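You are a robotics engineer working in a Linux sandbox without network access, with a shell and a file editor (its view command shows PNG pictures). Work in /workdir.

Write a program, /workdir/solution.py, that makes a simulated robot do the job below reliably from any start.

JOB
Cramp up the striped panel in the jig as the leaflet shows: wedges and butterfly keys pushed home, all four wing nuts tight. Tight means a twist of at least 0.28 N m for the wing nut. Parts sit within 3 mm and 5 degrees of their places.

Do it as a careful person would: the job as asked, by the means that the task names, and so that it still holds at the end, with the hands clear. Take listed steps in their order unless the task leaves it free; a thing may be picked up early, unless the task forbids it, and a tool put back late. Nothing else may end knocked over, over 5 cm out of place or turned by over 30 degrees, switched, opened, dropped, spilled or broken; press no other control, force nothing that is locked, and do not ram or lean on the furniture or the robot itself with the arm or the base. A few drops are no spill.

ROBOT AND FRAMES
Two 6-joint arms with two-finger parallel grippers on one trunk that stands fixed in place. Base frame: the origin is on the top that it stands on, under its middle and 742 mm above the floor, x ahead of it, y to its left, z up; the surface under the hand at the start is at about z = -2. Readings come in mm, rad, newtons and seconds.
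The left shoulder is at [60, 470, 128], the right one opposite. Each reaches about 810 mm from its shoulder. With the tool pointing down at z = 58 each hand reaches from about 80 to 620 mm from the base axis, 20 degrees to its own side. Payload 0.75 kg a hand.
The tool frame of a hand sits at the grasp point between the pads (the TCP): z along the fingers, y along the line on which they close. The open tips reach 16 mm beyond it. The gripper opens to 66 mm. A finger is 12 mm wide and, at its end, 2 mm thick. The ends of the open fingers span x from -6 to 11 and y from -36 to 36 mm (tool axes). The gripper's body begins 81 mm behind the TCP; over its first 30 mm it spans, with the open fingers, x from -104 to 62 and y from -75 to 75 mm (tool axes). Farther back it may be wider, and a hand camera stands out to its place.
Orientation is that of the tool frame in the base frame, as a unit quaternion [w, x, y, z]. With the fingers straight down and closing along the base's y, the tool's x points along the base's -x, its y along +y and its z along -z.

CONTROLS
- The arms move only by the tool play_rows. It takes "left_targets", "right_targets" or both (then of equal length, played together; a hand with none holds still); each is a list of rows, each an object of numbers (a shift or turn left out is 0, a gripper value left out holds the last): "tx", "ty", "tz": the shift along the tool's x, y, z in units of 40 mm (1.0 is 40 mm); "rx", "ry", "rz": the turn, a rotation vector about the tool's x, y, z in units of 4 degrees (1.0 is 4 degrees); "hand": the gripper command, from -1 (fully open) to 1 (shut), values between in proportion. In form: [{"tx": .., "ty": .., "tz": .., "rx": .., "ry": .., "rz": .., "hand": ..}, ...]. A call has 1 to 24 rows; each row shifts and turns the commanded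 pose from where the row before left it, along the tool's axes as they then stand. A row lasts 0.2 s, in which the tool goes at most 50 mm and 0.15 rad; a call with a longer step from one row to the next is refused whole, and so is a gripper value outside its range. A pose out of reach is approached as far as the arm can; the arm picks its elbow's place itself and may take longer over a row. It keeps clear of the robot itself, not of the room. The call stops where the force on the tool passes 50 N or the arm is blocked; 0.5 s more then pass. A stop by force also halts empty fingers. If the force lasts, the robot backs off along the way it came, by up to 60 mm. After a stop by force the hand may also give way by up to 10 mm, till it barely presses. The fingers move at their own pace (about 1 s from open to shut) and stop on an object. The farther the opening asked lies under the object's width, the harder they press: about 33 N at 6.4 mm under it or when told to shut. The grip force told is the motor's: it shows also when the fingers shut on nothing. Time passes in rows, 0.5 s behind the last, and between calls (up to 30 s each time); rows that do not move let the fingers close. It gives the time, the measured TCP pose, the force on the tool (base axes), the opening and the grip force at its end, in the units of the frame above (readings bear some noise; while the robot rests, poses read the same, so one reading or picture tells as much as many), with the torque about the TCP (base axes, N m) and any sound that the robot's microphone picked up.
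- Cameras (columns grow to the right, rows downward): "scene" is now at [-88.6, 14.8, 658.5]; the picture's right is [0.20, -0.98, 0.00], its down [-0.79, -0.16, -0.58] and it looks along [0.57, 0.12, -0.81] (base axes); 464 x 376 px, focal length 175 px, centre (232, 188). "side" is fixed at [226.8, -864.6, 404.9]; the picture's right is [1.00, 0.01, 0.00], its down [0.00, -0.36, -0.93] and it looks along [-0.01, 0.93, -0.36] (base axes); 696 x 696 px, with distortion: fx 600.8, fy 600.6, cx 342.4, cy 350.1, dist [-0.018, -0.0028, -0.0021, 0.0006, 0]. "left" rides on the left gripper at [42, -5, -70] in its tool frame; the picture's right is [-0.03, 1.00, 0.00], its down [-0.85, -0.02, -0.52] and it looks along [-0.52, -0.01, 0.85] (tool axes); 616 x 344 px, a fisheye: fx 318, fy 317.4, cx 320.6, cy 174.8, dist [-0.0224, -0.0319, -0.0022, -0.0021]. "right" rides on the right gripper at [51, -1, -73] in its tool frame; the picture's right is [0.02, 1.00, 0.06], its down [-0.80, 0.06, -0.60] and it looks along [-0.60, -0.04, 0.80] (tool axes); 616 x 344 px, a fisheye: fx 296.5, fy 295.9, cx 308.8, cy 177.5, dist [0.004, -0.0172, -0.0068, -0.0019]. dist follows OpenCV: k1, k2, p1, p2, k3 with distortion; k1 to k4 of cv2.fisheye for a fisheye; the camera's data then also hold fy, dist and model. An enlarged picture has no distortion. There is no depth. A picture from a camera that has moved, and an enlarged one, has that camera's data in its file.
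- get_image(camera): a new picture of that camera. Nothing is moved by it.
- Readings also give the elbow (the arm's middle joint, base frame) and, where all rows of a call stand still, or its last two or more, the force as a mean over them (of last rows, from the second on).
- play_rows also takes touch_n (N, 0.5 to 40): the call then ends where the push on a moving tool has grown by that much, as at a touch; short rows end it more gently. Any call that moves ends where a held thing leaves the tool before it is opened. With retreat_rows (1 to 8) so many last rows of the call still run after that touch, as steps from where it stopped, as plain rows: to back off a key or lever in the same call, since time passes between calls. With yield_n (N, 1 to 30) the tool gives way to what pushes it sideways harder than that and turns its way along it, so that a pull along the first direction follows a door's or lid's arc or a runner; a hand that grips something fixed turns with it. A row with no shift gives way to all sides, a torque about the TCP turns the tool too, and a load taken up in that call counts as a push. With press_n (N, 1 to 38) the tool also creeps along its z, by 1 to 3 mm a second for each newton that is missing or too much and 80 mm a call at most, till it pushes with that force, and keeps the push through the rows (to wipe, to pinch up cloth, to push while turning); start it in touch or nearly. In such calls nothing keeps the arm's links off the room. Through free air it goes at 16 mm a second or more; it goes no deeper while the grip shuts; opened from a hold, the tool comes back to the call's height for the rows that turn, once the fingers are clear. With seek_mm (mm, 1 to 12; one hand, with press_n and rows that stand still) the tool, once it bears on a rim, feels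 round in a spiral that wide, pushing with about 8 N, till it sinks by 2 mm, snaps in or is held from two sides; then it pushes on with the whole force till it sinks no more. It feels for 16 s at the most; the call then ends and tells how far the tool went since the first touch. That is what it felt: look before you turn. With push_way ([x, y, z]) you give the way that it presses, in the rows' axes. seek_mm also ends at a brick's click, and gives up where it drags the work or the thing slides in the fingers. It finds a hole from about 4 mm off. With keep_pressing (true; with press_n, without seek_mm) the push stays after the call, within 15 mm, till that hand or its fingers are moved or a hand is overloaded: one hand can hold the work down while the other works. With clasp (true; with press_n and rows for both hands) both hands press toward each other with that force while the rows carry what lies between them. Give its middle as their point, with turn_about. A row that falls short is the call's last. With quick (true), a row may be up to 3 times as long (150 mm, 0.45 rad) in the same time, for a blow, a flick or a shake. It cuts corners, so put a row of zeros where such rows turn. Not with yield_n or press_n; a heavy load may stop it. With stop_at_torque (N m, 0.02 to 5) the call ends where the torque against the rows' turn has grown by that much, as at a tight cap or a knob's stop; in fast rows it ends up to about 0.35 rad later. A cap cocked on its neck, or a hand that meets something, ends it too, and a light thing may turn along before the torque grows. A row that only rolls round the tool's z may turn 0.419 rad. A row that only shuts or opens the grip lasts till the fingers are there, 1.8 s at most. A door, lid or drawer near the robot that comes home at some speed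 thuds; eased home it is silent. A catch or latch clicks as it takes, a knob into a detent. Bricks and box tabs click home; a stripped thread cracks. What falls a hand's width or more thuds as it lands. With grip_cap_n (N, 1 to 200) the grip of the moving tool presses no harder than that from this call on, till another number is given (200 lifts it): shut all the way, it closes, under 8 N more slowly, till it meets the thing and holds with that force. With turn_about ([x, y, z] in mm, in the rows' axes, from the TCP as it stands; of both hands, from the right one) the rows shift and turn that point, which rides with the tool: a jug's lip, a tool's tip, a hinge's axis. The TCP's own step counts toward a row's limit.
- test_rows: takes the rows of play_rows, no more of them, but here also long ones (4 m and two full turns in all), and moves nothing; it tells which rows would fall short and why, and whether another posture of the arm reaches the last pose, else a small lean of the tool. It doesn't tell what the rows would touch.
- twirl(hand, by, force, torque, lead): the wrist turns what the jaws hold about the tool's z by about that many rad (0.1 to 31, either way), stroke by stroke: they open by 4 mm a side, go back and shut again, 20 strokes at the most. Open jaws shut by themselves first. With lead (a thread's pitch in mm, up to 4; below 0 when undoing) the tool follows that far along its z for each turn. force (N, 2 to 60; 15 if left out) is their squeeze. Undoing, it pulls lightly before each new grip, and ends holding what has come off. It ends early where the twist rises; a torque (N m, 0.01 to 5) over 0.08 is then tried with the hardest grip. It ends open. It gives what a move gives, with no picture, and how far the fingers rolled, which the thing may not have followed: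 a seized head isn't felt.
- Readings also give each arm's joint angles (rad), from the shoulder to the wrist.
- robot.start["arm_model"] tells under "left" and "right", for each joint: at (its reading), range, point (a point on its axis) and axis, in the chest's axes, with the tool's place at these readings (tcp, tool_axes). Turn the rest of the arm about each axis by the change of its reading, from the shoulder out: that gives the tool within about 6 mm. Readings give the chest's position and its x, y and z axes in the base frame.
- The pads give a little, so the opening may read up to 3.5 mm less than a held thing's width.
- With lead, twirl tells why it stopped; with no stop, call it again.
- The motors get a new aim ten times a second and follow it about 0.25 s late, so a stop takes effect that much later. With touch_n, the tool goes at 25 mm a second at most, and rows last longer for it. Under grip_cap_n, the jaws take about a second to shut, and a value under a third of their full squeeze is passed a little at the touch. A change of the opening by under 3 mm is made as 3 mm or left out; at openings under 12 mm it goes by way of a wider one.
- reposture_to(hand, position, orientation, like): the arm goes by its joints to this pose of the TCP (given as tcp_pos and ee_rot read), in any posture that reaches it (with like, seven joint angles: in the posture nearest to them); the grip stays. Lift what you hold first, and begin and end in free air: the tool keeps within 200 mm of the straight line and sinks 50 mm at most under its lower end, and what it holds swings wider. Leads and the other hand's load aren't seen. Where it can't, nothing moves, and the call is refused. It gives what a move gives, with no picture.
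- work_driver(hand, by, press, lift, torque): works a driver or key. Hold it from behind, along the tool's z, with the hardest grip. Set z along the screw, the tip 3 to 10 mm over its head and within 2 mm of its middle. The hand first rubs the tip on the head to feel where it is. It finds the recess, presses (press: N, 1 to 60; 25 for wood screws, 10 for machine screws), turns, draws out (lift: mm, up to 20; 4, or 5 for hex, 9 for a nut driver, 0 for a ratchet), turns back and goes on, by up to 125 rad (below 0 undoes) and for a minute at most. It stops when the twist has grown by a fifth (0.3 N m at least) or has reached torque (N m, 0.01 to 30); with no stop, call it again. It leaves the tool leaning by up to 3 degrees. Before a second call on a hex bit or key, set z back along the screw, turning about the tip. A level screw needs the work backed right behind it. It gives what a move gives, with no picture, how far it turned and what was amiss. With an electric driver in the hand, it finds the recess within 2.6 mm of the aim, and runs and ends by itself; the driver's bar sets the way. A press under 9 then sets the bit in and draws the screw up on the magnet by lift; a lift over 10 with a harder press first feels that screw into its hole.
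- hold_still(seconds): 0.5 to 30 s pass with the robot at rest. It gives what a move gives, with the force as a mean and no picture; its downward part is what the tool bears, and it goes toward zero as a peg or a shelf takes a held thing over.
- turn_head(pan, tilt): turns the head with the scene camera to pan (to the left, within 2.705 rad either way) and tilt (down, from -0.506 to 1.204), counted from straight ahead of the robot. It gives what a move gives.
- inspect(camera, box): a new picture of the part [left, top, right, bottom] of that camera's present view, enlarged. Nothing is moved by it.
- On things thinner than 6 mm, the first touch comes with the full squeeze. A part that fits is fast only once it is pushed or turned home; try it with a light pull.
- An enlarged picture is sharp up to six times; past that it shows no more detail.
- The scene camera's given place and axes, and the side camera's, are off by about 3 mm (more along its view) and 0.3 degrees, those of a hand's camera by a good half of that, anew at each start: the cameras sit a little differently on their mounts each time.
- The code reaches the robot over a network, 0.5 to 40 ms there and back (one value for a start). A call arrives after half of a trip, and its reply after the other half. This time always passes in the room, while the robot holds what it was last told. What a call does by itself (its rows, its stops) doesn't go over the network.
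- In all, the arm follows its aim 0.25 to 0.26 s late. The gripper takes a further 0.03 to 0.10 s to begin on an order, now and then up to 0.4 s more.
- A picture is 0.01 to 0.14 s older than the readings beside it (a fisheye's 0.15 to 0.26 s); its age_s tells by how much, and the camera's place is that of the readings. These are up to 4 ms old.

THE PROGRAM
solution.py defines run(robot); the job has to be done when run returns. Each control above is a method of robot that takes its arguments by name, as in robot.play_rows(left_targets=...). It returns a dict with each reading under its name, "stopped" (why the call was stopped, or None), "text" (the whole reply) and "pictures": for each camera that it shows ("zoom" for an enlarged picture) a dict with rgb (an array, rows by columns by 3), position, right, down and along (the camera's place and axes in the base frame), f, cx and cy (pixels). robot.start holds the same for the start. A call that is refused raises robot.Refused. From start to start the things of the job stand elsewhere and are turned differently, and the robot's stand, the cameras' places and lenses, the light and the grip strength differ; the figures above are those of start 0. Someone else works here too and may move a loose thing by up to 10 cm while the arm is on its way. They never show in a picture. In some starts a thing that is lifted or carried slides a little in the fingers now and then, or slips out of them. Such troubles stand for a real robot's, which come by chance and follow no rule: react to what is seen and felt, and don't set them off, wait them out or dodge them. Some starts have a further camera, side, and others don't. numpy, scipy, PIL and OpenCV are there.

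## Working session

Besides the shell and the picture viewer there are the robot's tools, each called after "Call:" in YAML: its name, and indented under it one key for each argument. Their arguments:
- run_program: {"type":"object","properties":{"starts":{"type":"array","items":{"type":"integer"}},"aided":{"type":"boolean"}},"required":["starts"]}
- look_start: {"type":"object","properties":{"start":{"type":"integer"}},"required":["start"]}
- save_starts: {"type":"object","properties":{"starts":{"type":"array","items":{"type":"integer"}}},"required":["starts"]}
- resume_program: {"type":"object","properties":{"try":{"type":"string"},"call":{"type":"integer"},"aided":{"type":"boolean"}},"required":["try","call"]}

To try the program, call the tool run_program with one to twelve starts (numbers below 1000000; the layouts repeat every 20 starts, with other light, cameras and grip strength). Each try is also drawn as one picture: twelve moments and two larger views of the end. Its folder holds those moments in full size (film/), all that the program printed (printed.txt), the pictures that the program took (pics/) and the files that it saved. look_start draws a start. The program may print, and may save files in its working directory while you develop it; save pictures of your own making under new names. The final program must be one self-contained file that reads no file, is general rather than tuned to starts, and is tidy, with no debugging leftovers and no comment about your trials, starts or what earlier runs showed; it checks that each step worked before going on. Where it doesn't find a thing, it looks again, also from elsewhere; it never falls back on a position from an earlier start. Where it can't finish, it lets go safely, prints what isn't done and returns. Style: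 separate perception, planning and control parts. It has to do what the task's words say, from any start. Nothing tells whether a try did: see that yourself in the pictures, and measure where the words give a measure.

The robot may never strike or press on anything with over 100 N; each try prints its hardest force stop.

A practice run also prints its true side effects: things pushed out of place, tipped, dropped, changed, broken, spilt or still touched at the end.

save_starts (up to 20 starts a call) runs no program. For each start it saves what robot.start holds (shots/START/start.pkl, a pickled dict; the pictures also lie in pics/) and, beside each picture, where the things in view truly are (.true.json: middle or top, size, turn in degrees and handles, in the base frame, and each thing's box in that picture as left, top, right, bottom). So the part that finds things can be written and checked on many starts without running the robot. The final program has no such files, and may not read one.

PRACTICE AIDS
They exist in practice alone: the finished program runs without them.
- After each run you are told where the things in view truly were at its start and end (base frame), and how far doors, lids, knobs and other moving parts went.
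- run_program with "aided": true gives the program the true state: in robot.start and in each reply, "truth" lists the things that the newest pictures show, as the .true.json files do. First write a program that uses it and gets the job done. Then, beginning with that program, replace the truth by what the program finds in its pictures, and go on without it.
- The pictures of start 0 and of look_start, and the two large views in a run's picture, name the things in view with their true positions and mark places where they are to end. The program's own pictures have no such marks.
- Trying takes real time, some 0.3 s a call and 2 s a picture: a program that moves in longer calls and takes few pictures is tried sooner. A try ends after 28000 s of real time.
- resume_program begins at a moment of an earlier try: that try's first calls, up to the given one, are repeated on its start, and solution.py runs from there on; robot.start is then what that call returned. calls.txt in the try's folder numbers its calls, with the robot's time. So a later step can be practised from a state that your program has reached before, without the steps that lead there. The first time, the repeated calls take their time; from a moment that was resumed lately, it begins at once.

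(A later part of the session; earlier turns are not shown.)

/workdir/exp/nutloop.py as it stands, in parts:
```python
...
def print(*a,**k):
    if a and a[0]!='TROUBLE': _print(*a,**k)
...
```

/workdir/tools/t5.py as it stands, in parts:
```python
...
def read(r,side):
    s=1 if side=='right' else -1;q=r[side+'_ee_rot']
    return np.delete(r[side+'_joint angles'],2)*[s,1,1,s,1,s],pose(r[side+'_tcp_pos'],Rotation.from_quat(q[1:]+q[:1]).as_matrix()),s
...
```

```bash
cd /workdir && sed -n 1781,2100p solution.py
```

```text
    """Fetches, puts, pushes and turns things, with one arm at work and the other parked."""

    def __init__(self, robot):
        self.arms = [Arm(robot, side) for side in ("left", "right")]
        for arm in self.arms:
            arm.move([arm.calibration.joints(parking(arm))], 66)
            Eyes.find_fingers(arm)
        self.eyes = Eyes(robot, self.arms)
        self.scene = self.eyes.scene
        self.planner = Planner(self.scene, self.arms)

    # ---- through the air

    def travel(self, arm, tool, gap=None):
        for other in self.arms:
            if other is not arm:
                self.park(other)
        arm.move(self.planner.way(arm, tool, max(arm.gap, gap or 0)), gap)

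    def park(self, arm):
        if np.linalg.norm(arm.tool.place - parking(arm)[:3, 3]) > 60:
            arm.move(self.planner.way(arm, parking(arm), arm.gap))

    def lift(self, arm, by):
        arm.move([self.planner.within_reach(arm, shifted(arm.tool.pose, by * Z))], speed=0.3)

    def hover(self, arm, tool, slack):
        arm.settle(arm.calibration.tool(self.planner.within_reach(arm, tool)), slack)

    def clear(self):
        """Puts down what is held and takes both hands out of the way."""
        for arm in self.arms:
            if arm.held and not arm.holding:
                self.scene.lose(arm.held)
                arm.held = None
            if arm.tip[2] < 130:
                self.lift(arm, 50)
            if arm.held:
                self.put_down(arm, self.planner.place_to_leave(arm))
            self.park(arm)

    # ---- looking

    def sightings(self, thing, doubt):
        """Looks at a thing from close by, from one side after another; yields it each time that it is made out."""
        before, over = thing.pose, np.r_[thing.middle[:2], thing.corners[:, 2].max() + 25]
        arm = min(self.arms, key=lambda arm: np.linalg.norm(arm.tip - over))
        if np.linalg.norm(arm.tip - over) < 50 and arm.gap > 15 and thing in self.eyes.look(arm, {thing: doubt}):
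            yield thing
        for yaw in (0, np.pi / 2):
            arm, tool = self.planner.best_tool(flat(*over, yaw_of(before) + yaw), 50)
            self.travel(arm, tool, 50)
            last, thing.pose = thing.pose, before
            if thing in self.eyes.look(arm, {thing: doubt}):
                yield thing
            else:
                thing.pose = last

    def follow(self, kind, spot, guesses):
        """Looks down on a spot for a part; gives it if it shows in the same place from two sides."""
        yaw, before = yaw_of(guesses[0]) + np.pi / 2 if guesses else 0, None
        for _ in range(3):
            height = self.scene.ground(spot[None])[0] + (100 if Thing(kind, self.scene.scale).long else 60)
            arm, tool = self.planner.lookout(flat(*spot[:2], height, yaw))
            self.travel(arm, tool, 66)
            support, thing = self.eyes.seek(arm, kind, guesses)
            if support < 0.35:
                break
            if before and support > 0.46 and np.linalg.norm(thing.middle - before.middle) < 8:
                return thing
            spot, guesses, yaw, before = thing.middle, [thing.pose], yaw + 0.7, thing
        raise Trouble(f"there is no {kind}")

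    def search(self, kind, panorama):
        """Follows one lead after another, till no part of that kind is missing."""
        for spot, guesses in self.scene.leads(panorama, kind):
            with contextlib.suppress(Trouble):
                self.scene.things.append(self.follow(kind, spot, guesses))
                if not self.scene.lacks(kind):
                    return

    def see_held(self, arm):
        if arm.held not in self.eyes.look(arm) and arm.held not in self.eyes.look(arm, row=170):
            raise Trouble(f"the {arm.held.kind} is not held as it should be")

    def see_nut(self, arm, nut):
        """Finds how a nut stands on its stud."""
        before, fits = nut.pose, []
        for yaw in (0, -25, 25, -55, 55, 90):
            nut.pose = before @ flat(0, 0, 0, yaw * DEG)
            fits.append((self.eyes.look(arm, {nut: [0.3, 0.3, 1.5, 0.01, 0.01, 0.25]}).get(nut, 0), nut.pose))
            if fits[-1][0] > 0.6:
                return
        support, nut.pose = max(fits, key=lambda fit: fit[0])
        if not support:
            raise Trouble("a nut is not to be seen on its stud")

    # ---- fetching

    def grasp(self, arm, thing, grip):
        self.planner.failures.append(thing.pose @ grip.tool)
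        doubt = spread(thing.pose, pose(thing.middle), [4, 4, 0.2, 0, 0, 5 / thing.size.max()])
        over = thing.corners[:, 2].max() - apply(thing.pose @ grip.tool, FINGERTIP)[2]
        _, gap = self.planner.opening(arm, thing, thing.pose, grip)
        self.travel(arm, shifted(thing.pose @ grip.tool, (over + 35) * Z), gap)
        for height, slack in ((over + 6, (2, 3, 0.02, 0.02)), (0, (1, min(1.5, over / 6), 0.012, 0.015))):
            if self.eyes.look(arm, {thing: doubt}, row=170).get(thing, 0) < (0.66 if thing.long else 0.4):
                self.scene.lose(thing)
                raise Trouble(f"the {thing.kind} is not where it was")
            try:
                self.hover(arm, shifted(thing.pose @ grip.tool, height * Z), slack)
            except Trouble:
                if height:
                    raise
                arm.bear(arm.tool.pose, 0 * Z)
        if np.linalg.norm(arm.tip - apply(thing.pose @ grip.tool, FINGERTIP)) > 4:
            raise Trouble(f"the fingers don't get round the {thing.kind}")
        if thing.kind == "nut" and thing.fallen:
            arm.bear(shifted(thing.pose @ grip.tool, -1.5 * Z), -2 * Z)
        arm.set_gap(0)
        if abs(arm.gap - grip.width + 1.5) > 3.5:
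            arm.set_gap(grip.width + 8)
            self.scene.lose(thing)
            raise Trouble(f"the {thing.kind} is not in the fingers")
        arm.take(thing)
        off = difference(inv(thing.local), grip.tool)
        thing.local = inv(nudged(inv(thing.local), off * (0, 1, 0, 1, 0, 1)))
        self.planner.failures.pop()

    def drag_out(self, thing):
        """Drags a thing that the fingers can't get round to where they can."""
        arm, tool, shift = self.planner.way_out(thing)
        self.travel(arm, shifted(tool, 30 * Z), 0)
        self.eyes.look(arm)
        self.hover(arm, shifted(tool, 4 * Z), (1.5, 1.5, 0.03, 0.05))
        for share in (0, 1):
            arm.bear(shifted(tool, share * shift - Z), -3 * Z)
        self.lift(arm, 30)
        thing.pose = shifted(thing.pose, shift)
        self.scene.lose(thing)

    def bring(self, thing, goal):
        """Picks a thing up in a grip that can take it to the goal; gives the arm and the pose to end in."""
        for _ in range(6):
            try:
                arm, grip, end, last = self.planner.next_hop(thing, goal)
            except Trouble:
                if self.planner.best_hop(thing, thing.pose, [thing.pose])[0] == np.inf:
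                    self.drag_out(thing)
                raise
            self.grasp(arm, thing, grip)
            if not grip.lifts:
                arm.move([self.planner.within_reach(arm, shifted(end, Z) @ inv(thing.local))], speed=0.2)
                self.release(arm, end)
                continue
            self.lift(arm, 40 if thing.kind == "wedge" else 30)
            self.see_held(arm)
            if last:
                return arm, end
            self.put_down(arm, end)
        raise Trouble(f"the {thing.kind} can't be brought to its place")

    # ---- putting

    def carry(self, arm, at):
        self.travel(arm, at @ inv(arm.held.local))

    def align(self, arm, at, slack=0.5):
        """Brings the held thing to a pose by sight."""
        thing = arm.held
        turn = slack / thing.size[:2].max()
        slacks = np.array([slack, 1.2, min(0.02, max(0.006, 2 * turn)), max(0.004, turn)])
        for _ in range(4):
            self.see_held(arm)
            before = thing.place
            far = np.linalg.norm(before - at[:3, 3]) > 10
            arm.settle(shifted(at, 2.5 * far * Z) @ inv(thing.local), slacks * (1 + far), thing.local[:3, 3])
            if np.linalg.norm(thing.place - before) < 4 * slack:
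                return

    @staticmethod
    def lower(arm, at, force, pace=4.0):
        """Bears down on the held thing at a pose."""
        arm.bear(at @ inv(arm.held.local), -force * Z, point=arm.held.local[:3, 3], pace=pace)

    @staticmethod
    def comes_up(arm):
        """Pulls lightly at the held thing; tells whether it follows."""
        before = arm.tip[2]
        arm.bear(shifted(arm.tool.pose, 3 * Z), 4 * Z)
        return arm.tip[2] - before > 2

    def feel(self, arm, at):
        """Bears lightly on the held thing, wiggling it round a pose, till it sinks below that; tells whether it did."""
        thing, bias = arm.held, np.zeros(3)
        for k, force in enumerate(np.linspace(3, 6, 7)):
            self.lower(arm, shifted(at, bias + min(k, 1) * rot(2.4 * k * Z)[0]), force, pace=3)
            if k % 3 == 2:
                self.see_held(arm)
            off = thing.place - at[:3, 3]
            if off[2] < (-0.2 if k > 1 else -1.5):
                return True
            bias = (bias - 0.6 * off * (1, 1, 0)).clip(-2, 2)
        return False

    def work_down(self, arm, end, forces, enough):
        """Wiggles a thing that has entered its place down, with one force after another, till it is so near its end."""
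        thing = arm.held
        entered = apply(inv(end), thing.place).clip(-0.8, 0.8) * (1, 1, 0)
        for k, force in enumerate(forces):
            self.lower(arm, end @ pose(entered + 0.6 * min(k, 1) * rot(2.4 * k * Z)[0]), force, pace=3 + force / 4)
            if thing.place[2] - end[2, 3] < enough:
                return

    def insert(self, arm, end, depth):
        """Feeds the held thing into or onto its place, which it meets so high above its end."""
        self.carry(arm, end @ pose((depth + 25) * Z))
        for _ in range(4):
            self.align(arm, end @ pose((depth + 3) * Z))
            if self.feel(arm, end @ pose((depth - 1) * Z)) or np.abs(apply(inv(end), arm.held.place)[:2]).max() < 0.5:
                return
            self.lift(arm, 8)
        raise Trouble(f"the {arm.held.kind} does not go in")

    def release(self, arm, at=None):
        """Lets go of the held thing, which is taken to stay where it is or to come to rest at a pose."""
        thing, arm.held = arm.held, None
        thing.attach(None)
        thing.pose = thing.pose if at is None else at
        arm.set_gap(arm.gap + 7)
        closing = arm.tool.pose[:3, 1]
        arm.move([self.planner.within_reach(arm, shifted(arm.tool.pose, 30 * (Z - closing[2] * closing)))], speed=0.3)

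    def put_down(self, arm, at):
        self.carry(arm, shifted(at, 35 * Z))
        self.eyes.look(arm)
        self.hover(arm, shifted(at, 10 * Z) @ inv(arm.held.local), (2, 2, 0.02, 0.03))
        self.lower(arm, at, 3)
        thing = arm.held
        self.release(arm, shifted(at, (thing.place - at[:3, 3]) * (1, 1, 0)))
        if angle(thing.up, Z) < 60 * DEG:
            thing.pose = swung(thing.pose, min(thing.corners, key=lambda corner: corner[2]), tipping(thing.pose[:3, 2], Z))

    def set_down_here(self, arm):
        """Lowers the held thing till it meets what is under it, and lets go."""
        thing = arm.held
        points = apply(thing.pose, thing.shape.points[::8])
        points = np.vstack([points, apply(arm.tool.pose, self.planner.hand_points(arm, arm.gap + 7))])
        self.lift(arm, -max(0.0, (points[:, 2] - self.scene.ground(points)).min() - 2))
        self.release(arm)
        self.scene.lose(thing)

    # ---- pushing and turning

    def push(self, thing, touch, way, force, run=7.0):
        """Pushes a thing with the shut fingertips, which set off so far before the pose where they are to end."""
        arm, start = self.planner.best_tool(shifted(touch, -run * way), 0, [thing])
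        self.travel(arm, shifted(start, 30 * Z), 0)
        self.eyes.look(arm)
        arm.settle(start, (1.5, 1, 0.02, 0.03))
        arm.bear(shifted(start, run * way), force * way)
        arm.bear(shifted(start, (run - 5) * way), 0 * way, pace=10)
        arm.move([self.planner.within_reach(arm, shifted(arm.tool.pose, 30 * Z))], speed=0.3)

    def fork(self, nut):
        """Brings open fingers down on both sides of a nut, ready to turn it; gives the arm."""
        arm, tool = self.planner.fork(nut)
        if np.linalg.norm(arm.tip - apply(tool, FINGERTIP)) > 8:
            self.travel(arm, shifted(tool, 35 * Z), nut.size[0] + 12)
            self.see_nut(arm, nut)
            tool = self.planner.fork(nut, [arm])[1]
            arm.move([self.planner.within_reach(arm, shifted(tool, 20 * Z))])
        else:
            arm.spin(tool, arm.calibration.joints(tool)[5])
        arm.settle(tool, (2, 2, 0.03, 0.1))
        self.see_nut(arm, nut)
        tool = self.planner.fork(nut, [arm])[1]
        if abs(arm.calibration.joints(tool)[5] - arm.joints[5]) > 1:
            arm.spin(tool, arm.calibration.joints(tool)[5])
        arm.settle(tool, (1.5, 1.5, 0.03, 0.1), tries=3)
        return arm

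    def unfork(self, arm):
        self.lift(arm, 35)

    @staticmethod
    def stroke(arm, nut, by, twist, free=0.0):
        """Drives a nut by its wings so far, or till the wrist reads that twist; tells whether it did.

        free is how far the nut is sure to run without bearing.
        """
        start, roll = arm.tool.pose, arm.joints[5]
        touch = roll + FORK_PLAY
        end = min(touch + by, ROLL_RANGE)
        arm.set_gap(16 * nut.scale + 4.5)
        while roll < end and arm.twist < twist:
            runs = roll > touch + 0.2 and arm.twist < 0.22
            step = 0.25 if runs else 0.05 if twist > SNUG else 0.11
            roll = min(end, max(touch + free - 0.15, roll + step))
            arm.spin(start, roll)
        tight = arm.twist >= twist
        turn = max(0.0, arm.joints[5] - touch)
        nut.pose = nut.pose @ flat(0, 0, -PITCH * turn / (2 * np.pi), -turn)
        arm.spin(start, arm.joints[5] - 0.25)
        arm.set_gap(nut.size[0] + 12)
        return tight


# ======================================================================================
# THE JOB: the leaflet's steps, each checked and, if need be, done again
# ======================================================================================


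class Job:
    TRIES = 8

    def __init__(self, robot):
        self.hands = Hands(robot)
        self.eyes, self.scene, self.planner = self.hands.eyes, self.hands.scene, self.hands.planner
        self.seats = seats_of(self.scene.jig)
```

```bash
cd /workdir && python - <<'EOF'
import ast, collections, re
src = open('solution.py').read()
tree = ast.parse(src)
defs = set()
for n in ast.walk(tree):
    if isinstance(n, (ast.FunctionDef, ast.ClassDef)):
        defs.add(n.name)
for n in tree.body:
    if isinstance(n, ast.Assign):
        for t in n.targets:
            for m in ast.walk(t):
                if isinstance(m, ast.Name): defs.add(m.id)
    if isinstance(n, (ast.Import, ast.ImportFrom)):
        for a in n.names: defs.add((a.asname or a.name).split('.')[0])
words = collections.Counter(re.findall(r'\w+', src))
print('unused:', sorted(d for d in defs if words[d] < 2))
# unused locals / args
for f in ast.walk(tree):
    if isinstance(f, ast.FunctionDef):
        st = {m.id for m in ast.walk(f) if isinstance(m, ast.Name) and isinstance(m.ctx, ast.Store)} | {a.arg for a in f.args.args}
        ld = {m.id for m in ast.walk(f) if isinstance(m, ast.Name) and isinstance(m.ctx, ast.Load)}
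        u = st - ld - {'_', 'self'}
        if u: print(f.name, u)
attrs_st = {m.attr for m in ast.walk(tree) if isinstance(m, ast.Attribute) and isinstance(m.ctx, ast.Store)}
attrs_ld = {m.attr for m in ast.walk(tree) if isinstance(m, ast.Attribute) and isinstance(m.ctx, ast.Load)}
print('attrs', attrs_st - attrs_ld)
print('max line', max(map(len, src.splitlines())))
EOF
grep -n "print(\|open(\|truth\|pickle\|imwrite\|log(" solution.py; grep -n "#" solution.py | grep -v "====" ; md5sum solution.py; ls runs | tail -3
```

```text
unused: ['__len__']
attrs set()
max line 125
812:        self.tones = np.log(sample(view.soft, self.pixels) + 4)
2118:                print(f"Stopped, because {trouble}. Not home or not checked:",
2122:            print("The panel is cramped up.")
2155:        print("The hands could not be taken out of the way.")
2323:        print(f"Nothing is done, because {trouble}.")
31:# GEOMETRY: poses (4 x 4, mm) and solid models
264:# MODELS: the arms
325:# MODELS: the parts and their places in the jig (nominal mm; z = 0 is a thing's foot)
337:# The directions of its own that a part may have up when it lies, and the lean from which it falls back on its foot.
515:# PERCEPTION: fitting solid models to the edges in pictures
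799:# PERCEPTION: finding the things on the table
1089:# PERCEPTION: keeping the scene and the hands true to the pictures
1242:# PLANNING: grips, hand-overs and ways through the air
1273:    pinches = {  # turns, width, height of the fingertips, cost
1600:# CONTROL: one arm
1724:        if len(aims) == 1:  # Very short steps are not followed, so the aim takes a detour within the waist's friction.
1776:# CONTROL: what the hands can do, guided by sight
1792:    # ---- through the air
1822:    # ---- looking
1878:    # ---- fetching
1943:    # ---- putting
2033:    # ---- pushing and turning
2090:# THE JOB: the leaflet's steps, each checked and, if need be, done again
2157:    # ---- finding and checking
2184:    # ---- putting the parts in
2250:    # ---- bringing them home
badc1f2b8a63ead61eddc6377b343a2a  solution.py
053_start183
053_start186
053_start188
```

Call:
run_program:
  starts: [180,182,184,185,187,189,190,191,192,193,194,195]

```text
start 180: the program ran to its end; ended at 2273 s after 1510 calls; force stops 0; side effects: none; picture: runs/054_start180/film.png
truly, at the start (base frame, mm): dark stave middle [321.0, 483.0, 8.0], turned 99.0 degrees; light stave middle [201.0, 456.0, 8.0], turned 96.0 degrees; dark stave middle [475.0, 392.0, 8.0], turned -91.0 degrees; butterfly key middle [514.0, 216.0, 10.0], turned -75.0 degrees; butterfly key middle [604.0, 380.0, 10.0], turned -90.0 degrees; butterfly key middle [552.0, 336.0, 10.0], turned -131.0 degrees; butterfly key middle [552.0, 459.0, 10.0], turned -80.0 degrees; clamping bar middle [352.0, -114.0, 10.0], turned -9.0 degrees; clamping bar middle [304.0, -187.0, 10.0], turned -15.0 degrees; red wedge middle [356.0, -305.0, 44.0], turned 80.0 degrees; red wedge middle [344.0,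 -371.0, 44.0], turned 80.0 degrees; thick washer middle [242.0, -284.0, 19.0], turned -121.0 degrees; thick washer middle [230.0, -351.0, 19.0], turned 81.0 degrees; thick washer middle [299.0, -295.0, 19.0], turned -87.0 degrees; thick washer middle [287.0, -362.0, 19.0], turned 96.0 degrees; wing nut middle [132.0, -276.0, 19.0], turned -137.0 degrees
truly, at the end (base frame, mm): dark stave middle [392.0, 88.0, 41.0], turned 83.0 degrees; light stave middle [341.0, 93.0, 41.0], turned -97.0 degrees; dark stave middle [290.0, 99.0, 41.0], turned -97.0 degrees; butterfly key middle [314.0, 75.0, 53.0], turned -97.0 degrees; butterfly key middle [324.0, 160.0, 53.0], turned 83.0 degrees; butterfly key middle [369.0, 112.0, 53.0], turned -97.0 degrees; butterfly key middle [360.0, 27.0, 53.0], turned 84.0 degrees; clamping bar middle [353.0, 204.0, 63.0], turned -6.0 degrees; clamping bar middle [328.0, -16.0, 63.0], turned 173.0 degrees; red wedge middle [264.0, 150.0, 53.0], turned -97.0 degrees; red wedge middle [254.0, 57.0, 53.0], turned -97.0 degrees; thick washer middle [225.0, -5.0, 77.0], turned -128.0 degrees; thick washer middle [433.0, -28.0, 77.0], turned 1.0 degrees; thick washer middle [249.0, 215.0, 77.0], turned 100.0 degrees; thick washer middle [457.0, 192.0, 77.0], turned -140.0 degrees; wing nut middle [250.0, 216.0, 90.0], turned -129.0 degrees
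The panel is cramped up.

start 182: the program ran to its end; ended at 2006 s after 1393 calls; force stops 0; side effects: none; picture: runs/054_start182/film.png
truly, at the start (base frame, mm): dark stave middle [105.0, 232.0, 9.0], turned -108.0 degrees; light stave middle [253.0, 256.0, 9.0], turned -74.0 degrees; dark stave middle [374.0, 245.0, 9.0], turned -79.0 degrees; butterfly key middle [508.0, 166.0, 11.0], turned -70.0 degrees; butterfly key middle [497.0, 249.0, 11.0], turned -102.0 degrees; butterfly key middle [453.0, 189.0, 11.0], turned -69.0 degrees; butterfly key middle [493.0, 316.0, 11.0], turned -65.0 degrees; clamping bar middle [230.0, -296.0, 11.0], turned 5.0 degrees; clamping bar middle [361.0, -376.0, 11.0], turned 4.0 degrees; red wedge middle [557.0, -446.0, 47.0], turned 94.0 degrees; red wedge middle [562.0, -516.0, 47.0], turned 94.0 degrees; thick washer middle [437.0, -455.0, 21.0], turned -81.0 degrees; thick washer middle [443.0, -525.0, 21.0], turned -93.0 degrees; thick washer middle [497.0, -451.0, 21.0], turned -70.0 degrees; thick washer middle [501.0, -520.0, 21.0], turned -89.0 degrees; wing nut middle [307.0, -472.0, 20.0], turned 31.0 degrees
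truly, at the end (base frame, mm): dark stave middle [369.0, -79.0, 44.0], turned 97.0 degrees; light stave middle [316.0, -86.0, 44.0], turned 97.0 degrees; dark stave middle [263.0, -92.0, 44.0], turned -83.0 degrees; butterfly key middle [281.0, -23.0, 56.0], turned -83.0 degrees; butterfly key middle [340.0, -60.0, 56.0], turned -83.0 degrees; butterfly key middle [351.0, -149.0, 56.0], turned 97.0 degrees; butterfly key middle [292.0, -112.0, 56.0], turned 97.0 degrees; clamping bar middle [302.0, 27.0, 66.0], turned -173.0 degrees; clamping bar middle [329.0, -200.0, 66.0], turned -173.0 degrees; red wedge middle [225.0, -49.0, 56.0], turned 97.0 degrees; red wedge middle [237.0, -146.0, 56.0], turned 97.0 degrees; thick washer middle [222.0, -213.0, 81.0], turned -137.0 degrees; thick washer middle [437.0, -187.0, 81.0], turned -89.0 degrees; thick washer middle [194.0, 15.0, 81.0], turned 142.0 degrees; thick washer middle [410.0, 40.0, 81.0], turned -24.0 degrees; wing nut middle [438.0, -187.0, 95.0], turned -39.0 degrees
The panel is cramped up.

start 184: the program ran to its end; ended at 2209 s after 1479 calls; force stops 0; side effects: none; picture: runs/054_start184/film.png
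truly, at the start (base frame, mm): dark stave middle [285.0, 308.0, 10.0], turned -98.0 degrees; light stave middle [155.0, 224.0, 10.0], turned -95.0 degrees; dark stave middle [382.0, 265.0, 10.0], turned -86.0 degrees; butterfly key middle [529.0, 148.0, 12.0], turned -50.0 degrees; butterfly key middle [552.0, 224.0, 12.0], turned -115.0 degrees; butterfly key middle [582.0, 271.0, 12.0], turned -61.0 degrees; butterfly key middle [478.0, 238.0, 12.0], turned -73.0 degrees; clamping bar middle [348.0, -294.0, 12.0], turned 3.0 degrees; clamping bar middle [348.0, -374.0, 12.0], turned 6.0 degrees; red wedge middle [490.0, -447.0, 48.0], turned 107.0 degrees; red wedge middle [510.0, -514.0, 48.0], turned 107.0 degrees; thick washer middle [374.0, -482.0, 21.0], turned -91.0 degrees; thick washer middle [394.0, -549.0, 21.0], turned -54.0 degrees; thick washer middle [431.0, -465.0, 21.0], turned 82.0 degrees; thick washer middle [451.0, -532.0, 21.0], turned 87.0 degrees; wing nut middle [260.0, -531.0, 21.0], turned 99.0 degrees
truly, at the end (base frame, mm): dark stave middle [392.0, -79.0, 45.0], turned 92.0 degrees; light stave middle [338.0, -80.0, 45.0], turned 92.0 degrees; dark stave middle [285.0, -82.0, 45.0], turned -88.0 degrees; butterfly key middle [309.0, -14.0, 57.0], turned -89.0 degrees; butterfly key middle [312.0, -104.0, 57.0], turned 92.0 degrees; butterfly key middle [367.0, -147.0, 57.0], turned -88.0 degrees; butterfly key middle [365.0, -57.0, 57.0], turned 92.0 degrees; clamping bar middle [341.0, -197.0, 68.0], turned -178.0 degrees; clamping bar middle [336.0, 36.0, 68.0], turned -178.0 degrees; red wedge middle [253.0, -133.0, 57.0], turned -88.0 degrees; red wedge middle [250.0, -34.0, 57.0], turned -88.0 degrees; thick washer middle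 [232.0, -200.0, 82.0], turned -163.0 degrees; thick washer middle [451.0, -193.0, 82.0], turned 173.0 degrees; thick washer middle [224.0, 32.0, 82.0], turned -146.0 degrees; thick washer middle [445.0, 38.0, 82.0], turned 96.0 degrees; wing nut middle [225.0, 32.0, 96.0], turned -164.0 degrees
The panel is cramped up.

start 185: the program ran to its end; ended at 2214 s after 1466 calls; force stops 0; side effects: none; picture: runs/054_start185/film.png
truly, at the start (base frame, mm): dark stave middle [101.0, 262.0, 1.0], turned -118.0 degrees; light stave middle [371.0, 322.0, 1.0], turned -102.0 degrees; dark stave middle [253.0, 292.0, 1.0], turned -94.0 degrees; butterfly key middle [545.0, 178.0, 3.0], turned -57.0 degrees; butterfly key middle [447.0, 227.0, 3.0], turned -89.0 degrees; butterfly key middle [505.0, 354.0, 3.0], turned -96.0 degrees; butterfly key middle [523.0, 411.0, 3.0], turned -58.0 degrees; clamping bar middle [443.0, -230.0, 3.0], turned 7.0 degrees; clamping bar middle [408.0, -311.0, 3.0], turned 9.0 degrees; red wedge middle [529.0, -394.0, 37.0], turned 98.0 degrees; red wedge middle [539.0, -459.0, 37.0], turned 98.0 degrees; thick washer middle [417.0, -410.0, 12.0], turned -90.0 degrees; thick washer middle [426.0, -476.0, 12.0], turned 86.0 degrees; thick washer middle [472.0, -402.0, 12.0], turned -77.0 degrees; thick washer middle [482.0, -468.0, 12.0], turned 112.0 degrees; wing nut middle [294.0, -431.0, 12.0], turned 10.0 degrees
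truly, at the end (base frame, mm): dark stave middle [381.0, -30.0, 34.0], turned 95.0 degrees; light stave middle [331.0, -35.0, 34.0], turned -85.0 degrees; dark stave middle [280.0, -39.0, 34.0], turned -85.0 degrees; butterfly key middle [300.0, 27.0, 46.0], turned -85.0 degrees; butterfly key middle [362.0, -96.0, 46.0], turned -85.0 degrees; butterfly key middle [354.0, -11.0, 46.0], turned 95.0 degrees; butterfly key middle [307.0, -58.0, 46.0], turned -85.0 degrees; clamping bar middle [321.0, 74.0, 56.0], turned -175.0 degrees; clamping bar middle [339.0, -145.0, 56.0], turned -175.0 degrees; red wedge middle [245.0, 4.0, 46.0], turned 95.0 degrees; red wedge middle [253.0, -89.0, 46.0], turned 95.0 degrees; thick washer middle [443.0, -135.0, 70.0], turned -65.0 degrees; thick washer middle [236.0, -154.0, 70.0], turned 170.0 degrees; thick washer middle [217.0, 65.0, 70.0], turned 7.0 degrees; thick washer middle [424.0, 83.0, 70.0], turned -167.0 degrees; wing nut middle [218.0, 65.0, 83.0], turned -21.0 degrees
The panel is cramped up.

start 187: the program ran to its end; ended at 2031 s after 1346 calls; force stops 0; side effects: none; picture: runs/054_start187/film.png
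truly, at the start (base frame, mm): dark stave middle [275.0, 325.0, 9.0], turned 92.0 degrees; light stave middle [116.0, 205.0, 9.0], turned 86.0 degrees; dark stave middle [382.0, 275.0, 9.0], turned -87.0 degrees; butterfly key middle [472.0, 85.0, 11.0], turned -98.0 degrees; butterfly key middle [450.0, 206.0, 11.0], turned -78.0 degrees; butterfly key middle [529.0, 255.0, 11.0], turned -101.0 degrees; butterfly key middle [479.0, 381.0, 11.0], turned -74.0 degrees; clamping bar middle [229.0, -282.0, 11.0], turned -2.0 degrees; clamping bar middle [204.0, -338.0, 11.0], turned 3.0 degrees; red wedge middle [460.0, -465.0, 48.0], turned 84.0 degrees; red wedge middle [452.0, -536.0, 48.0], turned 84.0 degrees; thick washer middle [338.0, -452.0, 21.0], turned 92.0 degrees; thick washer middle [330.0, -523.0, 21.0], turned 98.0 degrees; thick washer middle [398.0, -460.0, 21.0], turned 91.0 degrees; thick washer middle [390.0, -530.0, 21.0], turned 65.0 degrees; wing nut middle [222.0, -430.0, 21.0], turned -94.0 degrees
truly, at the end (base frame, mm): dark stave middle [360.0, -55.0, 45.0], turned 88.0 degrees; light stave middle [306.0, -53.0, 45.0], turned -92.0 degrees; dark stave middle [251.0, -51.0, 45.0], turned -92.0 degrees; butterfly key middle [280.0, 16.0, 57.0], turned -92.0 degrees; butterfly key middle [331.0, -122.0, 58.0], turned 88.0 degrees; butterfly key middle [334.0, -31.0, 58.0], turned -92.0 degrees; butterfly key middle [278.0, -75.0, 58.0], turned -92.0 degrees; clamping bar middle [309.0, 65.0, 68.0], turned -2.0 degrees; clamping bar middle [302.0, -171.0, 68.0], turned 178.0 degrees; red wedge middle [216.0, -102.0, 57.0], turned 88.0 degrees; red wedge middle [219.0, -1.0, 57.0], turned 88.0 degrees; thick washer middle [413.0,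 -174.0, 83.0], turned -57.0 degrees; thick washer middle [191.0, -167.0, 83.0], turned 43.0 degrees; thick washer middle [421.0, 60.0, 83.0], turned 91.0 degrees; thick washer middle [198.0, 68.0, 83.0], turned 42.0 degrees; wing nut middle [413.0, -174.0, 96.0], turned 51.0 degrees
The panel is cramped up.

start 189: the program ran to its end; ended at 2083 s after 1428 calls; force stops 0; side effects: none; picture: runs/054_start189/film.png
truly, at the start (base frame, mm): dark stave middle [110.0, 216.0, 9.0], turned -100.0 degrees; light stave middle [373.0, 303.0, 9.0], turned -82.0 degrees; dark stave middle [260.0, 291.0, 9.0], turned -63.0 degrees; butterfly key middle [437.0, 120.0, 11.0], turned -100.0 degrees; butterfly key middle [452.0, 228.0, 11.0], turned -97.0 degrees; butterfly key middle [513.0, 226.0, 11.0], turned -107.0 degrees; butterfly key middle [513.0, 307.0, 11.0], turned -101.0 degrees; clamping bar middle [295.0, -251.0, 11.0], turned -6.0 degrees; clamping bar middle [279.0, -337.0, 11.0], turned 3.0 degrees; red wedge middle [472.0, -443.0, 46.0], turned 86.0 degrees; red wedge middle [467.0, -511.0, 46.0], turned 86.0 degrees; thick washer middle [354.0, -435.0, 20.0], turned -105.0 degrees; thick washer middle [350.0, -503.0, 20.0], turned -99.0 degrees; thick washer middle [412.0, -439.0, 20.0], turned 110.0 degrees; thick washer middle [407.0, -507.0, 20.0], turned 72.0 degrees; wing nut middle [225.0, -445.0, 20.0], turned 101.0 degrees
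truly, at the end (base frame, mm): dark stave middle [240.0, -57.0, 43.0], turned -92.0 degrees; light stave middle [292.0, -59.0, 43.0], turned -92.0 degrees; dark stave middle [345.0, -60.0, 43.0], turned 88.0 degrees; butterfly key middle [265.0, -80.0, 55.0], turned -92.0 degrees; butterfly key middle [316.0, -125.0, 55.0], turned 88.0 degrees; butterfly key middle [268.0, 8.0, 55.0], turned -92.0 degrees; butterfly key middle [319.0, -37.0, 55.0], turned 88.0 degrees; clamping bar middle [287.0, -173.0, 65.0], turned -2.0 degrees; clamping bar middle [297.0, 55.0, 65.0], turned 178.0 degrees; red wedge middle [206.0, -105.0, 55.0], turned 88.0 degrees; red wedge middle [209.0, -8.0, 55.0], turned 88.0 degrees; thick washer middle [394.0, -176.0, 80.0], turned 106.0 degrees; thick washer middle [180.0, -169.0, 80.0], turned -156.0 degrees; thick washer middle [189.0, 57.0, 80.0], turned -99.0 degrees; thick washer middle [403.0, 51.0, 79.0], turned 148.0 degrees; wing nut middle [395.0, -176.0, 93.0], turned -85.0 degrees
The panel is cramped up.

start 190: the program ran to its end; ended at 2138 s after 1459 calls; force stops 0; side effects: none; picture: runs/054_start190/film.png
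truly, at the start (base frame, mm): dark stave middle [94.0, 219.0, 0.0], turned -119.0 degrees; light stave middle [291.0, 221.0, 0.0], turned -105.0 degrees; dark stave middle [402.0, 258.0, 0.0], turned -93.0 degrees; butterfly key middle [539.0, 124.0, 2.0], turned -114.0 degrees; butterfly key middle [439.0, 94.0, 2.0], turned -91.0 degrees; butterfly key middle [467.0, 190.0, 2.0], turned -80.0 degrees; butterfly key middle [499.0, 311.0, 2.0], turned -84.0 degrees; clamping bar middle [343.0, -303.0, 2.0], turned 3.0 degrees; clamping bar middle [311.0, -386.0, 2.0], turned -3.0 degrees; red wedge middle [505.0, -472.0, 36.0], turned 99.0 degrees; red wedge middle [513.0, -538.0, 36.0], turned 97.0 degrees; thick washer middle [393.0, -486.0, 11.0], turned -80.0 degrees; thick washer middle [400.0, -552.0, 11.0], turned 100.0 degrees; thick washer middle [449.0, -479.0, 11.0], turned -59.0 degrees; thick washer middle [456.0, -544.0, 11.0], turned 92.0 degrees; wing nut middle [290.0, -482.0, 11.0], turned 141.0 degrees
truly, at the end (base frame, mm): dark stave middle [368.0, -106.0, 33.0], turned 88.0 degrees; light stave middle [317.0, -104.0, 33.0], turned 88.0 degrees; dark stave middle [267.0, -102.0, 33.0], turned -92.0 degrees; butterfly key middle [294.0, -40.0, 45.0], turned -92.0 degrees; butterfly key middle [291.0, -124.0, 45.0], turned 88.0 degrees; butterfly key middle [340.0, -168.0, 45.0], turned -92.0 degrees; butterfly key middle [344.0, -83.0, 45.0], turned -92.0 degrees; clamping bar middle [313.0, -214.0, 54.0], turned 178.0 degrees; clamping bar middle [321.0, 4.0, 54.0], turned -2.0 degrees; red wedge middle [234.0, -147.0, 44.0], turned 88.0 degrees; red wedge middle [237.0, -55.0, 44.0], turned -92.0 degrees; thick washer middle [210.0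, -209.0, 68.0], turned -150.0 degrees; thick washer middle [416.0, -217.0, 68.0], turned -61.0 degrees; thick washer middle [219.0, 9.0, 68.0], turned -6.0 degrees; thick washer middle [424.0, 1.0, 68.0], turned -73.0 degrees; wing nut middle [416.0, -216.0, 81.0], turned 24.0 degrees
The panel is cramped up.

start 191: the program ran to its end; ended at 2258 s after 1503 calls; force stops 0; side effects: none; picture: runs/054_start191/film.png
truly, at the start (base frame, mm): dark stave middle [188.0, 249.0, 2.0], turned -121.0 degrees; light stave middle [349.0, 373.0, 2.0], turned -76.0 degrees; dark stave middle [446.0, 368.0, 2.0], turned -85.0 degrees; butterfly key middle [513.0, 183.0, 4.0], turned -107.0 degrees; butterfly key middle [561.0, 271.0, 4.0], turned -110.0 degrees; butterfly key middle [522.0, 337.0, 4.0], turned -116.0 degrees; butterfly key middle [559.0, 395.0, 4.0], turned -129.0 degrees; clamping bar middle [351.0, -210.0, 4.0], turned -2.0 degrees; clamping bar middle [322.0, -280.0, 4.0], turned 1.0 degrees; red wedge middle [531.0, -363.0, 41.0], turned 93.0 degrees; red wedge middle [534.0, -435.0, 41.0], turned 91.0 degrees; thick washer middle [407.0, -368.0, 14.0], turned 76.0 degrees; thick washer middle [411.0, -440.0, 14.0], turned 111.0 degrees; thick washer middle [469.0, -365.0, 14.0], turned 97.0 degrees; thick washer middle [472.0, -438.0, 14.0], turned -82.0 degrees; wing nut middle [275.0, -387.0, 13.0], turned -137.0 degrees
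truly, at the end (base frame, mm): dark stave middle [283.0, 5.0, 38.0], turned -94.0 degrees; light stave middle [338.0, 1.0, 38.0], turned -94.0 degrees; dark stave middle [393.0, -2.0, 38.0], turned 86.0 degrees; butterfly key middle [362.0, -69.0, 50.0], turned -93.0 degrees; butterfly key middle [315.0, 72.0, 50.0], turned -94.0 degrees; butterfly key middle [310.0, -20.0, 50.0], turned 86.0 degrees; butterfly key middle [367.0, 23.0, 50.0], turned 86.0 degrees; clamping bar middle [332.0, -116.0, 61.0], turned 176.0 degrees; clamping bar middle [346.0, 121.0, 61.0], turned 177.0 degrees; red wedge middle [253.0, 58.0, 50.0], turned 86.0 degrees; red wedge middle [247.0, -44.0, 50.0], turned 86.0 degrees; thick washer middle [219.0, -111.0, 76.0], turned -170.0 degrees; thick washer middle [443.0, -124.0, 76.0], turned -109.0 degrees; thick washer middle [233.0, 127.0, 76.0], turned -179.0 degrees; thick washer middle [457.0, 114.0, 76.0], turned 123.0 degrees; wing nut middle [233.0, 127.0, 90.0], turned -178.0 degrees
The panel is cramped up.

start 192: the program ran to its end; ended at 2131 s after 1472 calls; force stops 0; side effects: none; picture: runs/054_start192/film.png
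truly, at the start (base frame, mm): dark stave middle [205.0, 282.0, 0.0], turned 81.0 degrees; light stave middle [109.0, 148.0, 0.0], turned 105.0 degrees; dark stave middle [434.0, 247.0, 0.0], turned -99.0 degrees; butterfly key middle [499.0, 128.0, 2.0], turned -89.0 degrees; butterfly key middle [526.0, 192.0, 2.0], turned -113.0 degrees; butterfly key middle [354.0, 276.0, 2.0], turned -97.0 degrees; butterfly key middle [524.0, 246.0, 2.0], turned -101.0 degrees; clamping bar middle [446.0, -248.0, 2.0], turned 8.0 degrees; clamping bar middle [314.0, -368.0, 2.0], turned 1.0 degrees; red wedge middle [593.0, -468.0, 35.0], turned 84.0 degrees; red wedge middle [586.0, -533.0, 35.0], turned 84.0 degrees; thick washer middle [481.0, -457.0, 11.0], turned -107.0 degrees; thick washer middle [475.0, -522.0, 11.0], turned -92.0 degrees; thick washer middle [537.0, -462.0, 11.0], turned -88.0 degrees; thick washer middle [530.0, -528.0, 11.0], turned -91.0 degrees; wing nut middle [383.0, -450.0, 10.0], turned 57.0 degrees
truly, at the end (base frame, mm): dark stave middle [395.0, -73.0, 32.0], turned 94.0 degrees; light stave middle [345.0, -76.0, 32.0], turned 94.0 degrees; dark stave middle [296.0, -79.0, 32.0], turned -86.0 degrees; butterfly key middle [316.0, -15.0, 44.0], turned -86.0 degrees; butterfly key middle [322.0, -99.0, 44.0], turned -86.0 degrees; butterfly key middle [375.0, -137.0, 44.0], turned 94.0 degrees; butterfly key middle [369.0, -53.0, 44.0], turned -86.0 degrees; clamping bar middle [353.0, -184.0, 53.0], turned -176.0 degrees; clamping bar middle [337.0, 32.0, 53.0], turned -176.0 degrees; red wedge middle [268.0, -128.0, 44.0], turned 94.0 degrees; red wedge middle [262.0, -37.0, 44.0], turned 94.0 degrees; thick washer middle [454.0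, -177.0, 67.0], turned -101.0 degrees; thick washer middle [252.0, -190.0, 67.0], turned 72.0 degrees; thick washer middle [439.0, 37.0, 67.0], turned -10.0 degrees; thick washer middle [237.0, 23.0, 67.0], turned 69.0 degrees; wing nut middle [454.0, -177.0, 80.0], turned 46.0 degrees
The panel is cramped up.

start 193: the program ran to its end; ended at 2322 s after 1542 calls; force stops 0; side effects: none; picture: runs/054_start193/film.png
truly, at the start (base frame, mm): dark stave middle [229.0, 492.0, 9.0], turned -72.0 degrees; light stave middle [461.0, 422.0, 9.0], turned -111.0 degrees; dark stave middle [342.0, 461.0, 9.0], turned -93.0 degrees; butterfly key middle [498.0, 325.0, 11.0], turned -86.0 degrees; butterfly key middle [554.0, 374.0, 11.0], turned -84.0 degrees; butterfly key middle [560.0, 438.0, 11.0], turned -74.0 degrees; butterfly key middle [626.0, 461.0, 11.0], turned -80.0 degrees; clamping bar middle [460.0, -108.0, 11.0], turned -9.0 degrees; clamping bar middle [193.0, -148.0, 11.0], turned -9.0 degrees; red wedge middle [471.0, -325.0, 45.0], turned 90.0 degrees; red wedge middle [471.0, -392.0, 45.0], turned 90.0 degrees; thick washer middle [358.0, -325.0, 20.0], turned 80.0 degrees; thick washer middle [357.0, -391.0, 20.0], turned 92.0 degrees; thick washer middle [414.0, -326.0, 20.0], turned 103.0 degrees; thick washer middle [414.0, -391.0, 20.0], turned -102.0 degrees; wing nut middle [261.0, -312.0, 19.0], turned 98.0 degrees
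truly, at the end (base frame, mm): dark stave middle [292.0, 102.0, 42.0], turned -96.0 degrees; light stave middle [342.0, 97.0, 42.0], turned -96.0 degrees; dark stave middle [393.0, 91.0, 42.0], turned 84.0 degrees; butterfly key middle [370.0, 115.0, 53.0], turned 84.0 degrees; butterfly key middle [315.0, 78.0, 54.0], turned 84.0 degrees; butterfly key middle [360.0, 31.0, 54.0], turned -96.0 degrees; butterfly key middle [324.0, 162.0, 54.0], turned 84.0 degrees; clamping bar middle [331.0, -12.0, 63.0], turned -7.0 degrees; clamping bar middle [355.0, 206.0, 63.0], turned 174.0 degrees; red wedge middle [266.0, 152.0, 53.0], turned -96.0 degrees; red wedge middle [256.0, 60.0, 53.0], turned 84.0 degrees; thick washer middle [228.0, -1.0, 77.0], turned -48.0 degrees; thick washer middle [432.0, -23.0, 77.0], turned 85.0 degrees; thick washer middle [252.0, 217.0, 77.0], turned -143.0 degrees; thick washer middle [457.0, 194.0, 77.0], turned -76.0 degrees; wing nut middle [433.0, -23.0, 90.0], turned -178.0 degrees
The panel is cramped up.

start 194: the program ran to its end; ended at 2216 s after 1439 calls; force stops 0; side effects: none; picture: runs/054_start194/film.png
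truly, at the start (base frame, mm): dark stave middle [317.0, 325.0, 9.0], turned -94.0 degrees; light stave middle [163.0, 235.0, 9.0], turned -111.0 degrees; dark stave middle [443.0, 334.0, 9.0], turned -88.0 degrees; butterfly key middle [504.0, 156.0, 11.0], turned -75.0 degrees; butterfly key middle [544.0, 284.0, 11.0], turned -92.0 degrees; butterfly key middle [592.0, 232.0, 11.0], turned -72.0 degrees; butterfly key middle [513.0, 344.0, 11.0], turned -84.0 degrees; clamping bar middle [238.0, -233.0, 11.0], turned -1.0 degrees; clamping bar middle [294.0, -307.0, 11.0], turned 2.0 degrees; red wedge middle [519.0, -390.0, 49.0], turned 87.0 degrees; red wedge middle [515.0, -463.0, 49.0], turned -94.0 degrees; thick washer middle [393.0, -383.0, 21.0], turned 80.0 degrees; thick washer middle [389.0, -456.0, 21.0], turned -87.0 degrees; thick washer middle [456.0, -387.0, 21.0], turned 111.0 degrees; thick washer middle [451.0, -460.0, 21.0], turned 92.0 degrees; wing nut middle [257.0, -372.0, 21.0], turned -112.0 degrees
truly, at the end (base frame, mm): dark stave middle [383.0, -24.0, 45.0], turned 84.0 degrees; light stave middle [327.0, -19.0, 45.0], turned 84.0 degrees; dark stave middle [272.0, -13.0, 45.0], turned -96.0 degrees; butterfly key middle [297.0, -40.0, 58.0], turned -96.0 degrees; butterfly key middle [357.0, 2.0, 58.0], turned -96.0 degrees; butterfly key middle [306.0, 54.0, 58.0], turned 84.0 degrees; butterfly key middle [348.0, -91.0, 58.0], turned -96.0 degrees; clamping bar middle [340.0, 99.0, 69.0], turned 174.0 degrees; clamping bar middle [317.0, -139.0, 69.0], turned 175.0 degrees; red wedge middle [242.0, 40.0, 58.0], turned 84.0 degrees; red wedge middle [232.0, -62.0, 58.0], turned -96.0 degrees; thick washer middle [202.0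, -127.0, 84.0], turned -164.0 degrees; thick washer middle [429.0, -150.0, 84.0], turned 151.0 degrees; thick washer middle [226.0, 111.0, 84.0], turned 135.0 degrees; thick washer middle [453.0, 90.0, 84.0], turned -27.0 degrees; wing nut middle [202.0, -128.0, 99.0], turned 119.0 degrees
The panel is cramped up.

start 195: the program ran to its end; ended at 2285 s after 1547 calls; force stops 0; side effects: none; picture: runs/054_start195/film.png
truly, at the start (base frame, mm): dark stave middle [169.0, 216.0, 10.0], turned -58.0 degrees; light stave middle [335.0, 251.0, 10.0], turned -86.0 degrees; dark stave middle [451.0, 234.0, 10.0], turned -104.0 degrees; butterfly key middle [503.0, 25.0, 12.0], turned -89.0 degrees; butterfly key middle [505.0, 138.0, 12.0], turned -149.0 degrees; butterfly key middle [608.0, 205.0, 12.0], turned -81.0 degrees; butterfly key middle [578.0, 321.0, 12.0], turned -91.0 degrees; clamping bar middle [369.0, -310.0, 12.0], turned -1.0 degrees; clamping bar middle [386.0, -405.0, 12.0], turned -9.0 degrees; red wedge middle [477.0, -507.0, 48.0], turned 84.0 degrees; red wedge middle [470.0, -576.0, 48.0], turned 84.0 degrees; thick washer middle [358.0, -495.0, 21.0], turned -87.0 degrees; thick washer middle [350.0, -564.0, 21.0], turned -102.0 degrees; thick washer middle [418.0, -500.0, 21.0], turned 65.0 degrees; thick washer middle [410.0, -569.0, 21.0], turned 76.0 degrees; wing nut middle [252.0, -484.0, 21.0], turned -6.0 degrees
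truly, at the end (base frame, mm): dark stave middle [379.0, -114.0, 44.0], turned 84.0 degrees; light stave middle [326.0, -109.0, 44.0], turned -96.0 degrees; dark stave middle [272.0, -103.0, 44.0], turned -96.0 degrees; butterfly key middle [306.0, -40.0, 57.0], turned -96.0 degrees; butterfly key middle [346.0, -178.0, 57.0], turned 84.0 degrees; butterfly key middle [296.0, -128.0, 57.0], turned -96.0 degrees; butterfly key middle [354.0, -89.0, 57.0], turned 84.0 degrees; clamping bar middle [314.0, -223.0, 67.0], turned -6.0 degrees; clamping bar middle [337.0, 6.0, 67.0], turned -6.0 degrees; red wedge middle [235.0, -150.0, 57.0], turned 84.0 degrees; red wedge middle [245.0, -52.0, 57.0], turned 84.0 degrees; thick washer middle [422.0, -234.0, 81.0], turned 87.0 degrees; thick washer middle [205.0, -212.0, 82.0], turned 14.0 degrees; thick washer middle [445.0, -6.0, 82.0], turned 67.0 degrees; thick washer middle [229.0, 17.0, 81.0], turned 167.0 degrees; wing nut middle [422.0, -234.0, 95.0], turned -156.0 degrees
The panel is cramped up.
```

```bash
cd /workdir && ls runs/054_start180 runs/054_start180/film && head -5 runs/054_start180/calls.txt | cut -c1-300 && tail -3 runs/054_start180/calls.txt | cut -c1-300 && python -c "
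from PIL import Image
print(Image.open('runs/054_start180/film.png').size)"; cat tools/fp.py; for d in runs/054_start*; do echo $d $(grep -c "get_image" $d/calls.txt) $(grep -ci "left the tool" $d/calls.txt) $(grep -ci "thud" $d/calls.txt); done
```

```text
runs/054_start180:
calls.txt
film
film.png
pics
printed.txt
solution.py

runs/054_start180/film:
00_0s.png
01_69s.png
02_123s.png
03_228s.png
04_354s.png
05_551s.png
06_794s.png
07_950s.png
08_1169s.png
09_1517s.png
10_1866s.png
11_2273s.png
1 2.8 s play_rows
2 3.7 s play_rows
3 4.2 s inspect
4 5.8 s play_rows
5 6.2 s inspect
1508 2267.2 s inspect
1509 2269.6 s play_rows
1510 2273.2 s play_rows
(1280, 1000)
"""fp.py RUN t0 t1 [cols]: montage of hand pictures of a final run"""
import sys,glob,json,cv2,numpy as np
run=sys.argv[1]; t0,t1=map(float,sys.argv[2:4]); cols=int(sys.argv[4]) if len(sys.argv)>4 else 5
calls=[l.split() for l in open(f'/workdir/runs/{run}/calls.txt')]
pc=[(int(c[0]),float(c[1])) for c in calls if c[3] in('inspect','get_image')]
fs=sorted(f for f in glob.glob(f'/workdir/runs/{run}/pics/*_zoom.png'))
pc=[(int(c[0]),float(c[1])) for c in calls if c[3]=='inspect']
assert len(pc)==len(fs),(len(pc),len(fs))
ims=[]; S=1500//cols if cols>2 else 616
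for (n,t),f in zip(pc,fs):
    if t0<=t<=t1:
        d=json.load(open(f[:-3]+'json'))
        if d['position'][2]>500: continue
        im=cv2.resize(cv2.imread(f),(S,S),interpolation=cv2.INTER_AREA); im=(255*(im/255)**.7).astype(np.uint8)
        cv2.putText(im,f'{n} {t:.0f}s',(4,18),0,.6,(0,255,255),2); ims.append(im)
while len(ims)%cols: ims.append(0*ims[0])
cv2.imwrite('/workdir/view/a.png',np.vstack([np.hstack(ims[i:i+cols]) for i in range(0,len(ims),cols)])); print(len(ims))
runs/054_start180 3 0 0
runs/054_start182 3 0 0
runs/054_start184 3 0 0
runs/054_start185 2 0 0
runs/054_start187 3 0 0
runs/054_start189 5 0 0
runs/054_start190 4 0 0
runs/054_start191 3 0 0
runs/054_start192 3 0 0
runs/054_start193 2 0 0
runs/054_start194 3 0 0
runs/054_start195 2 0 0
```

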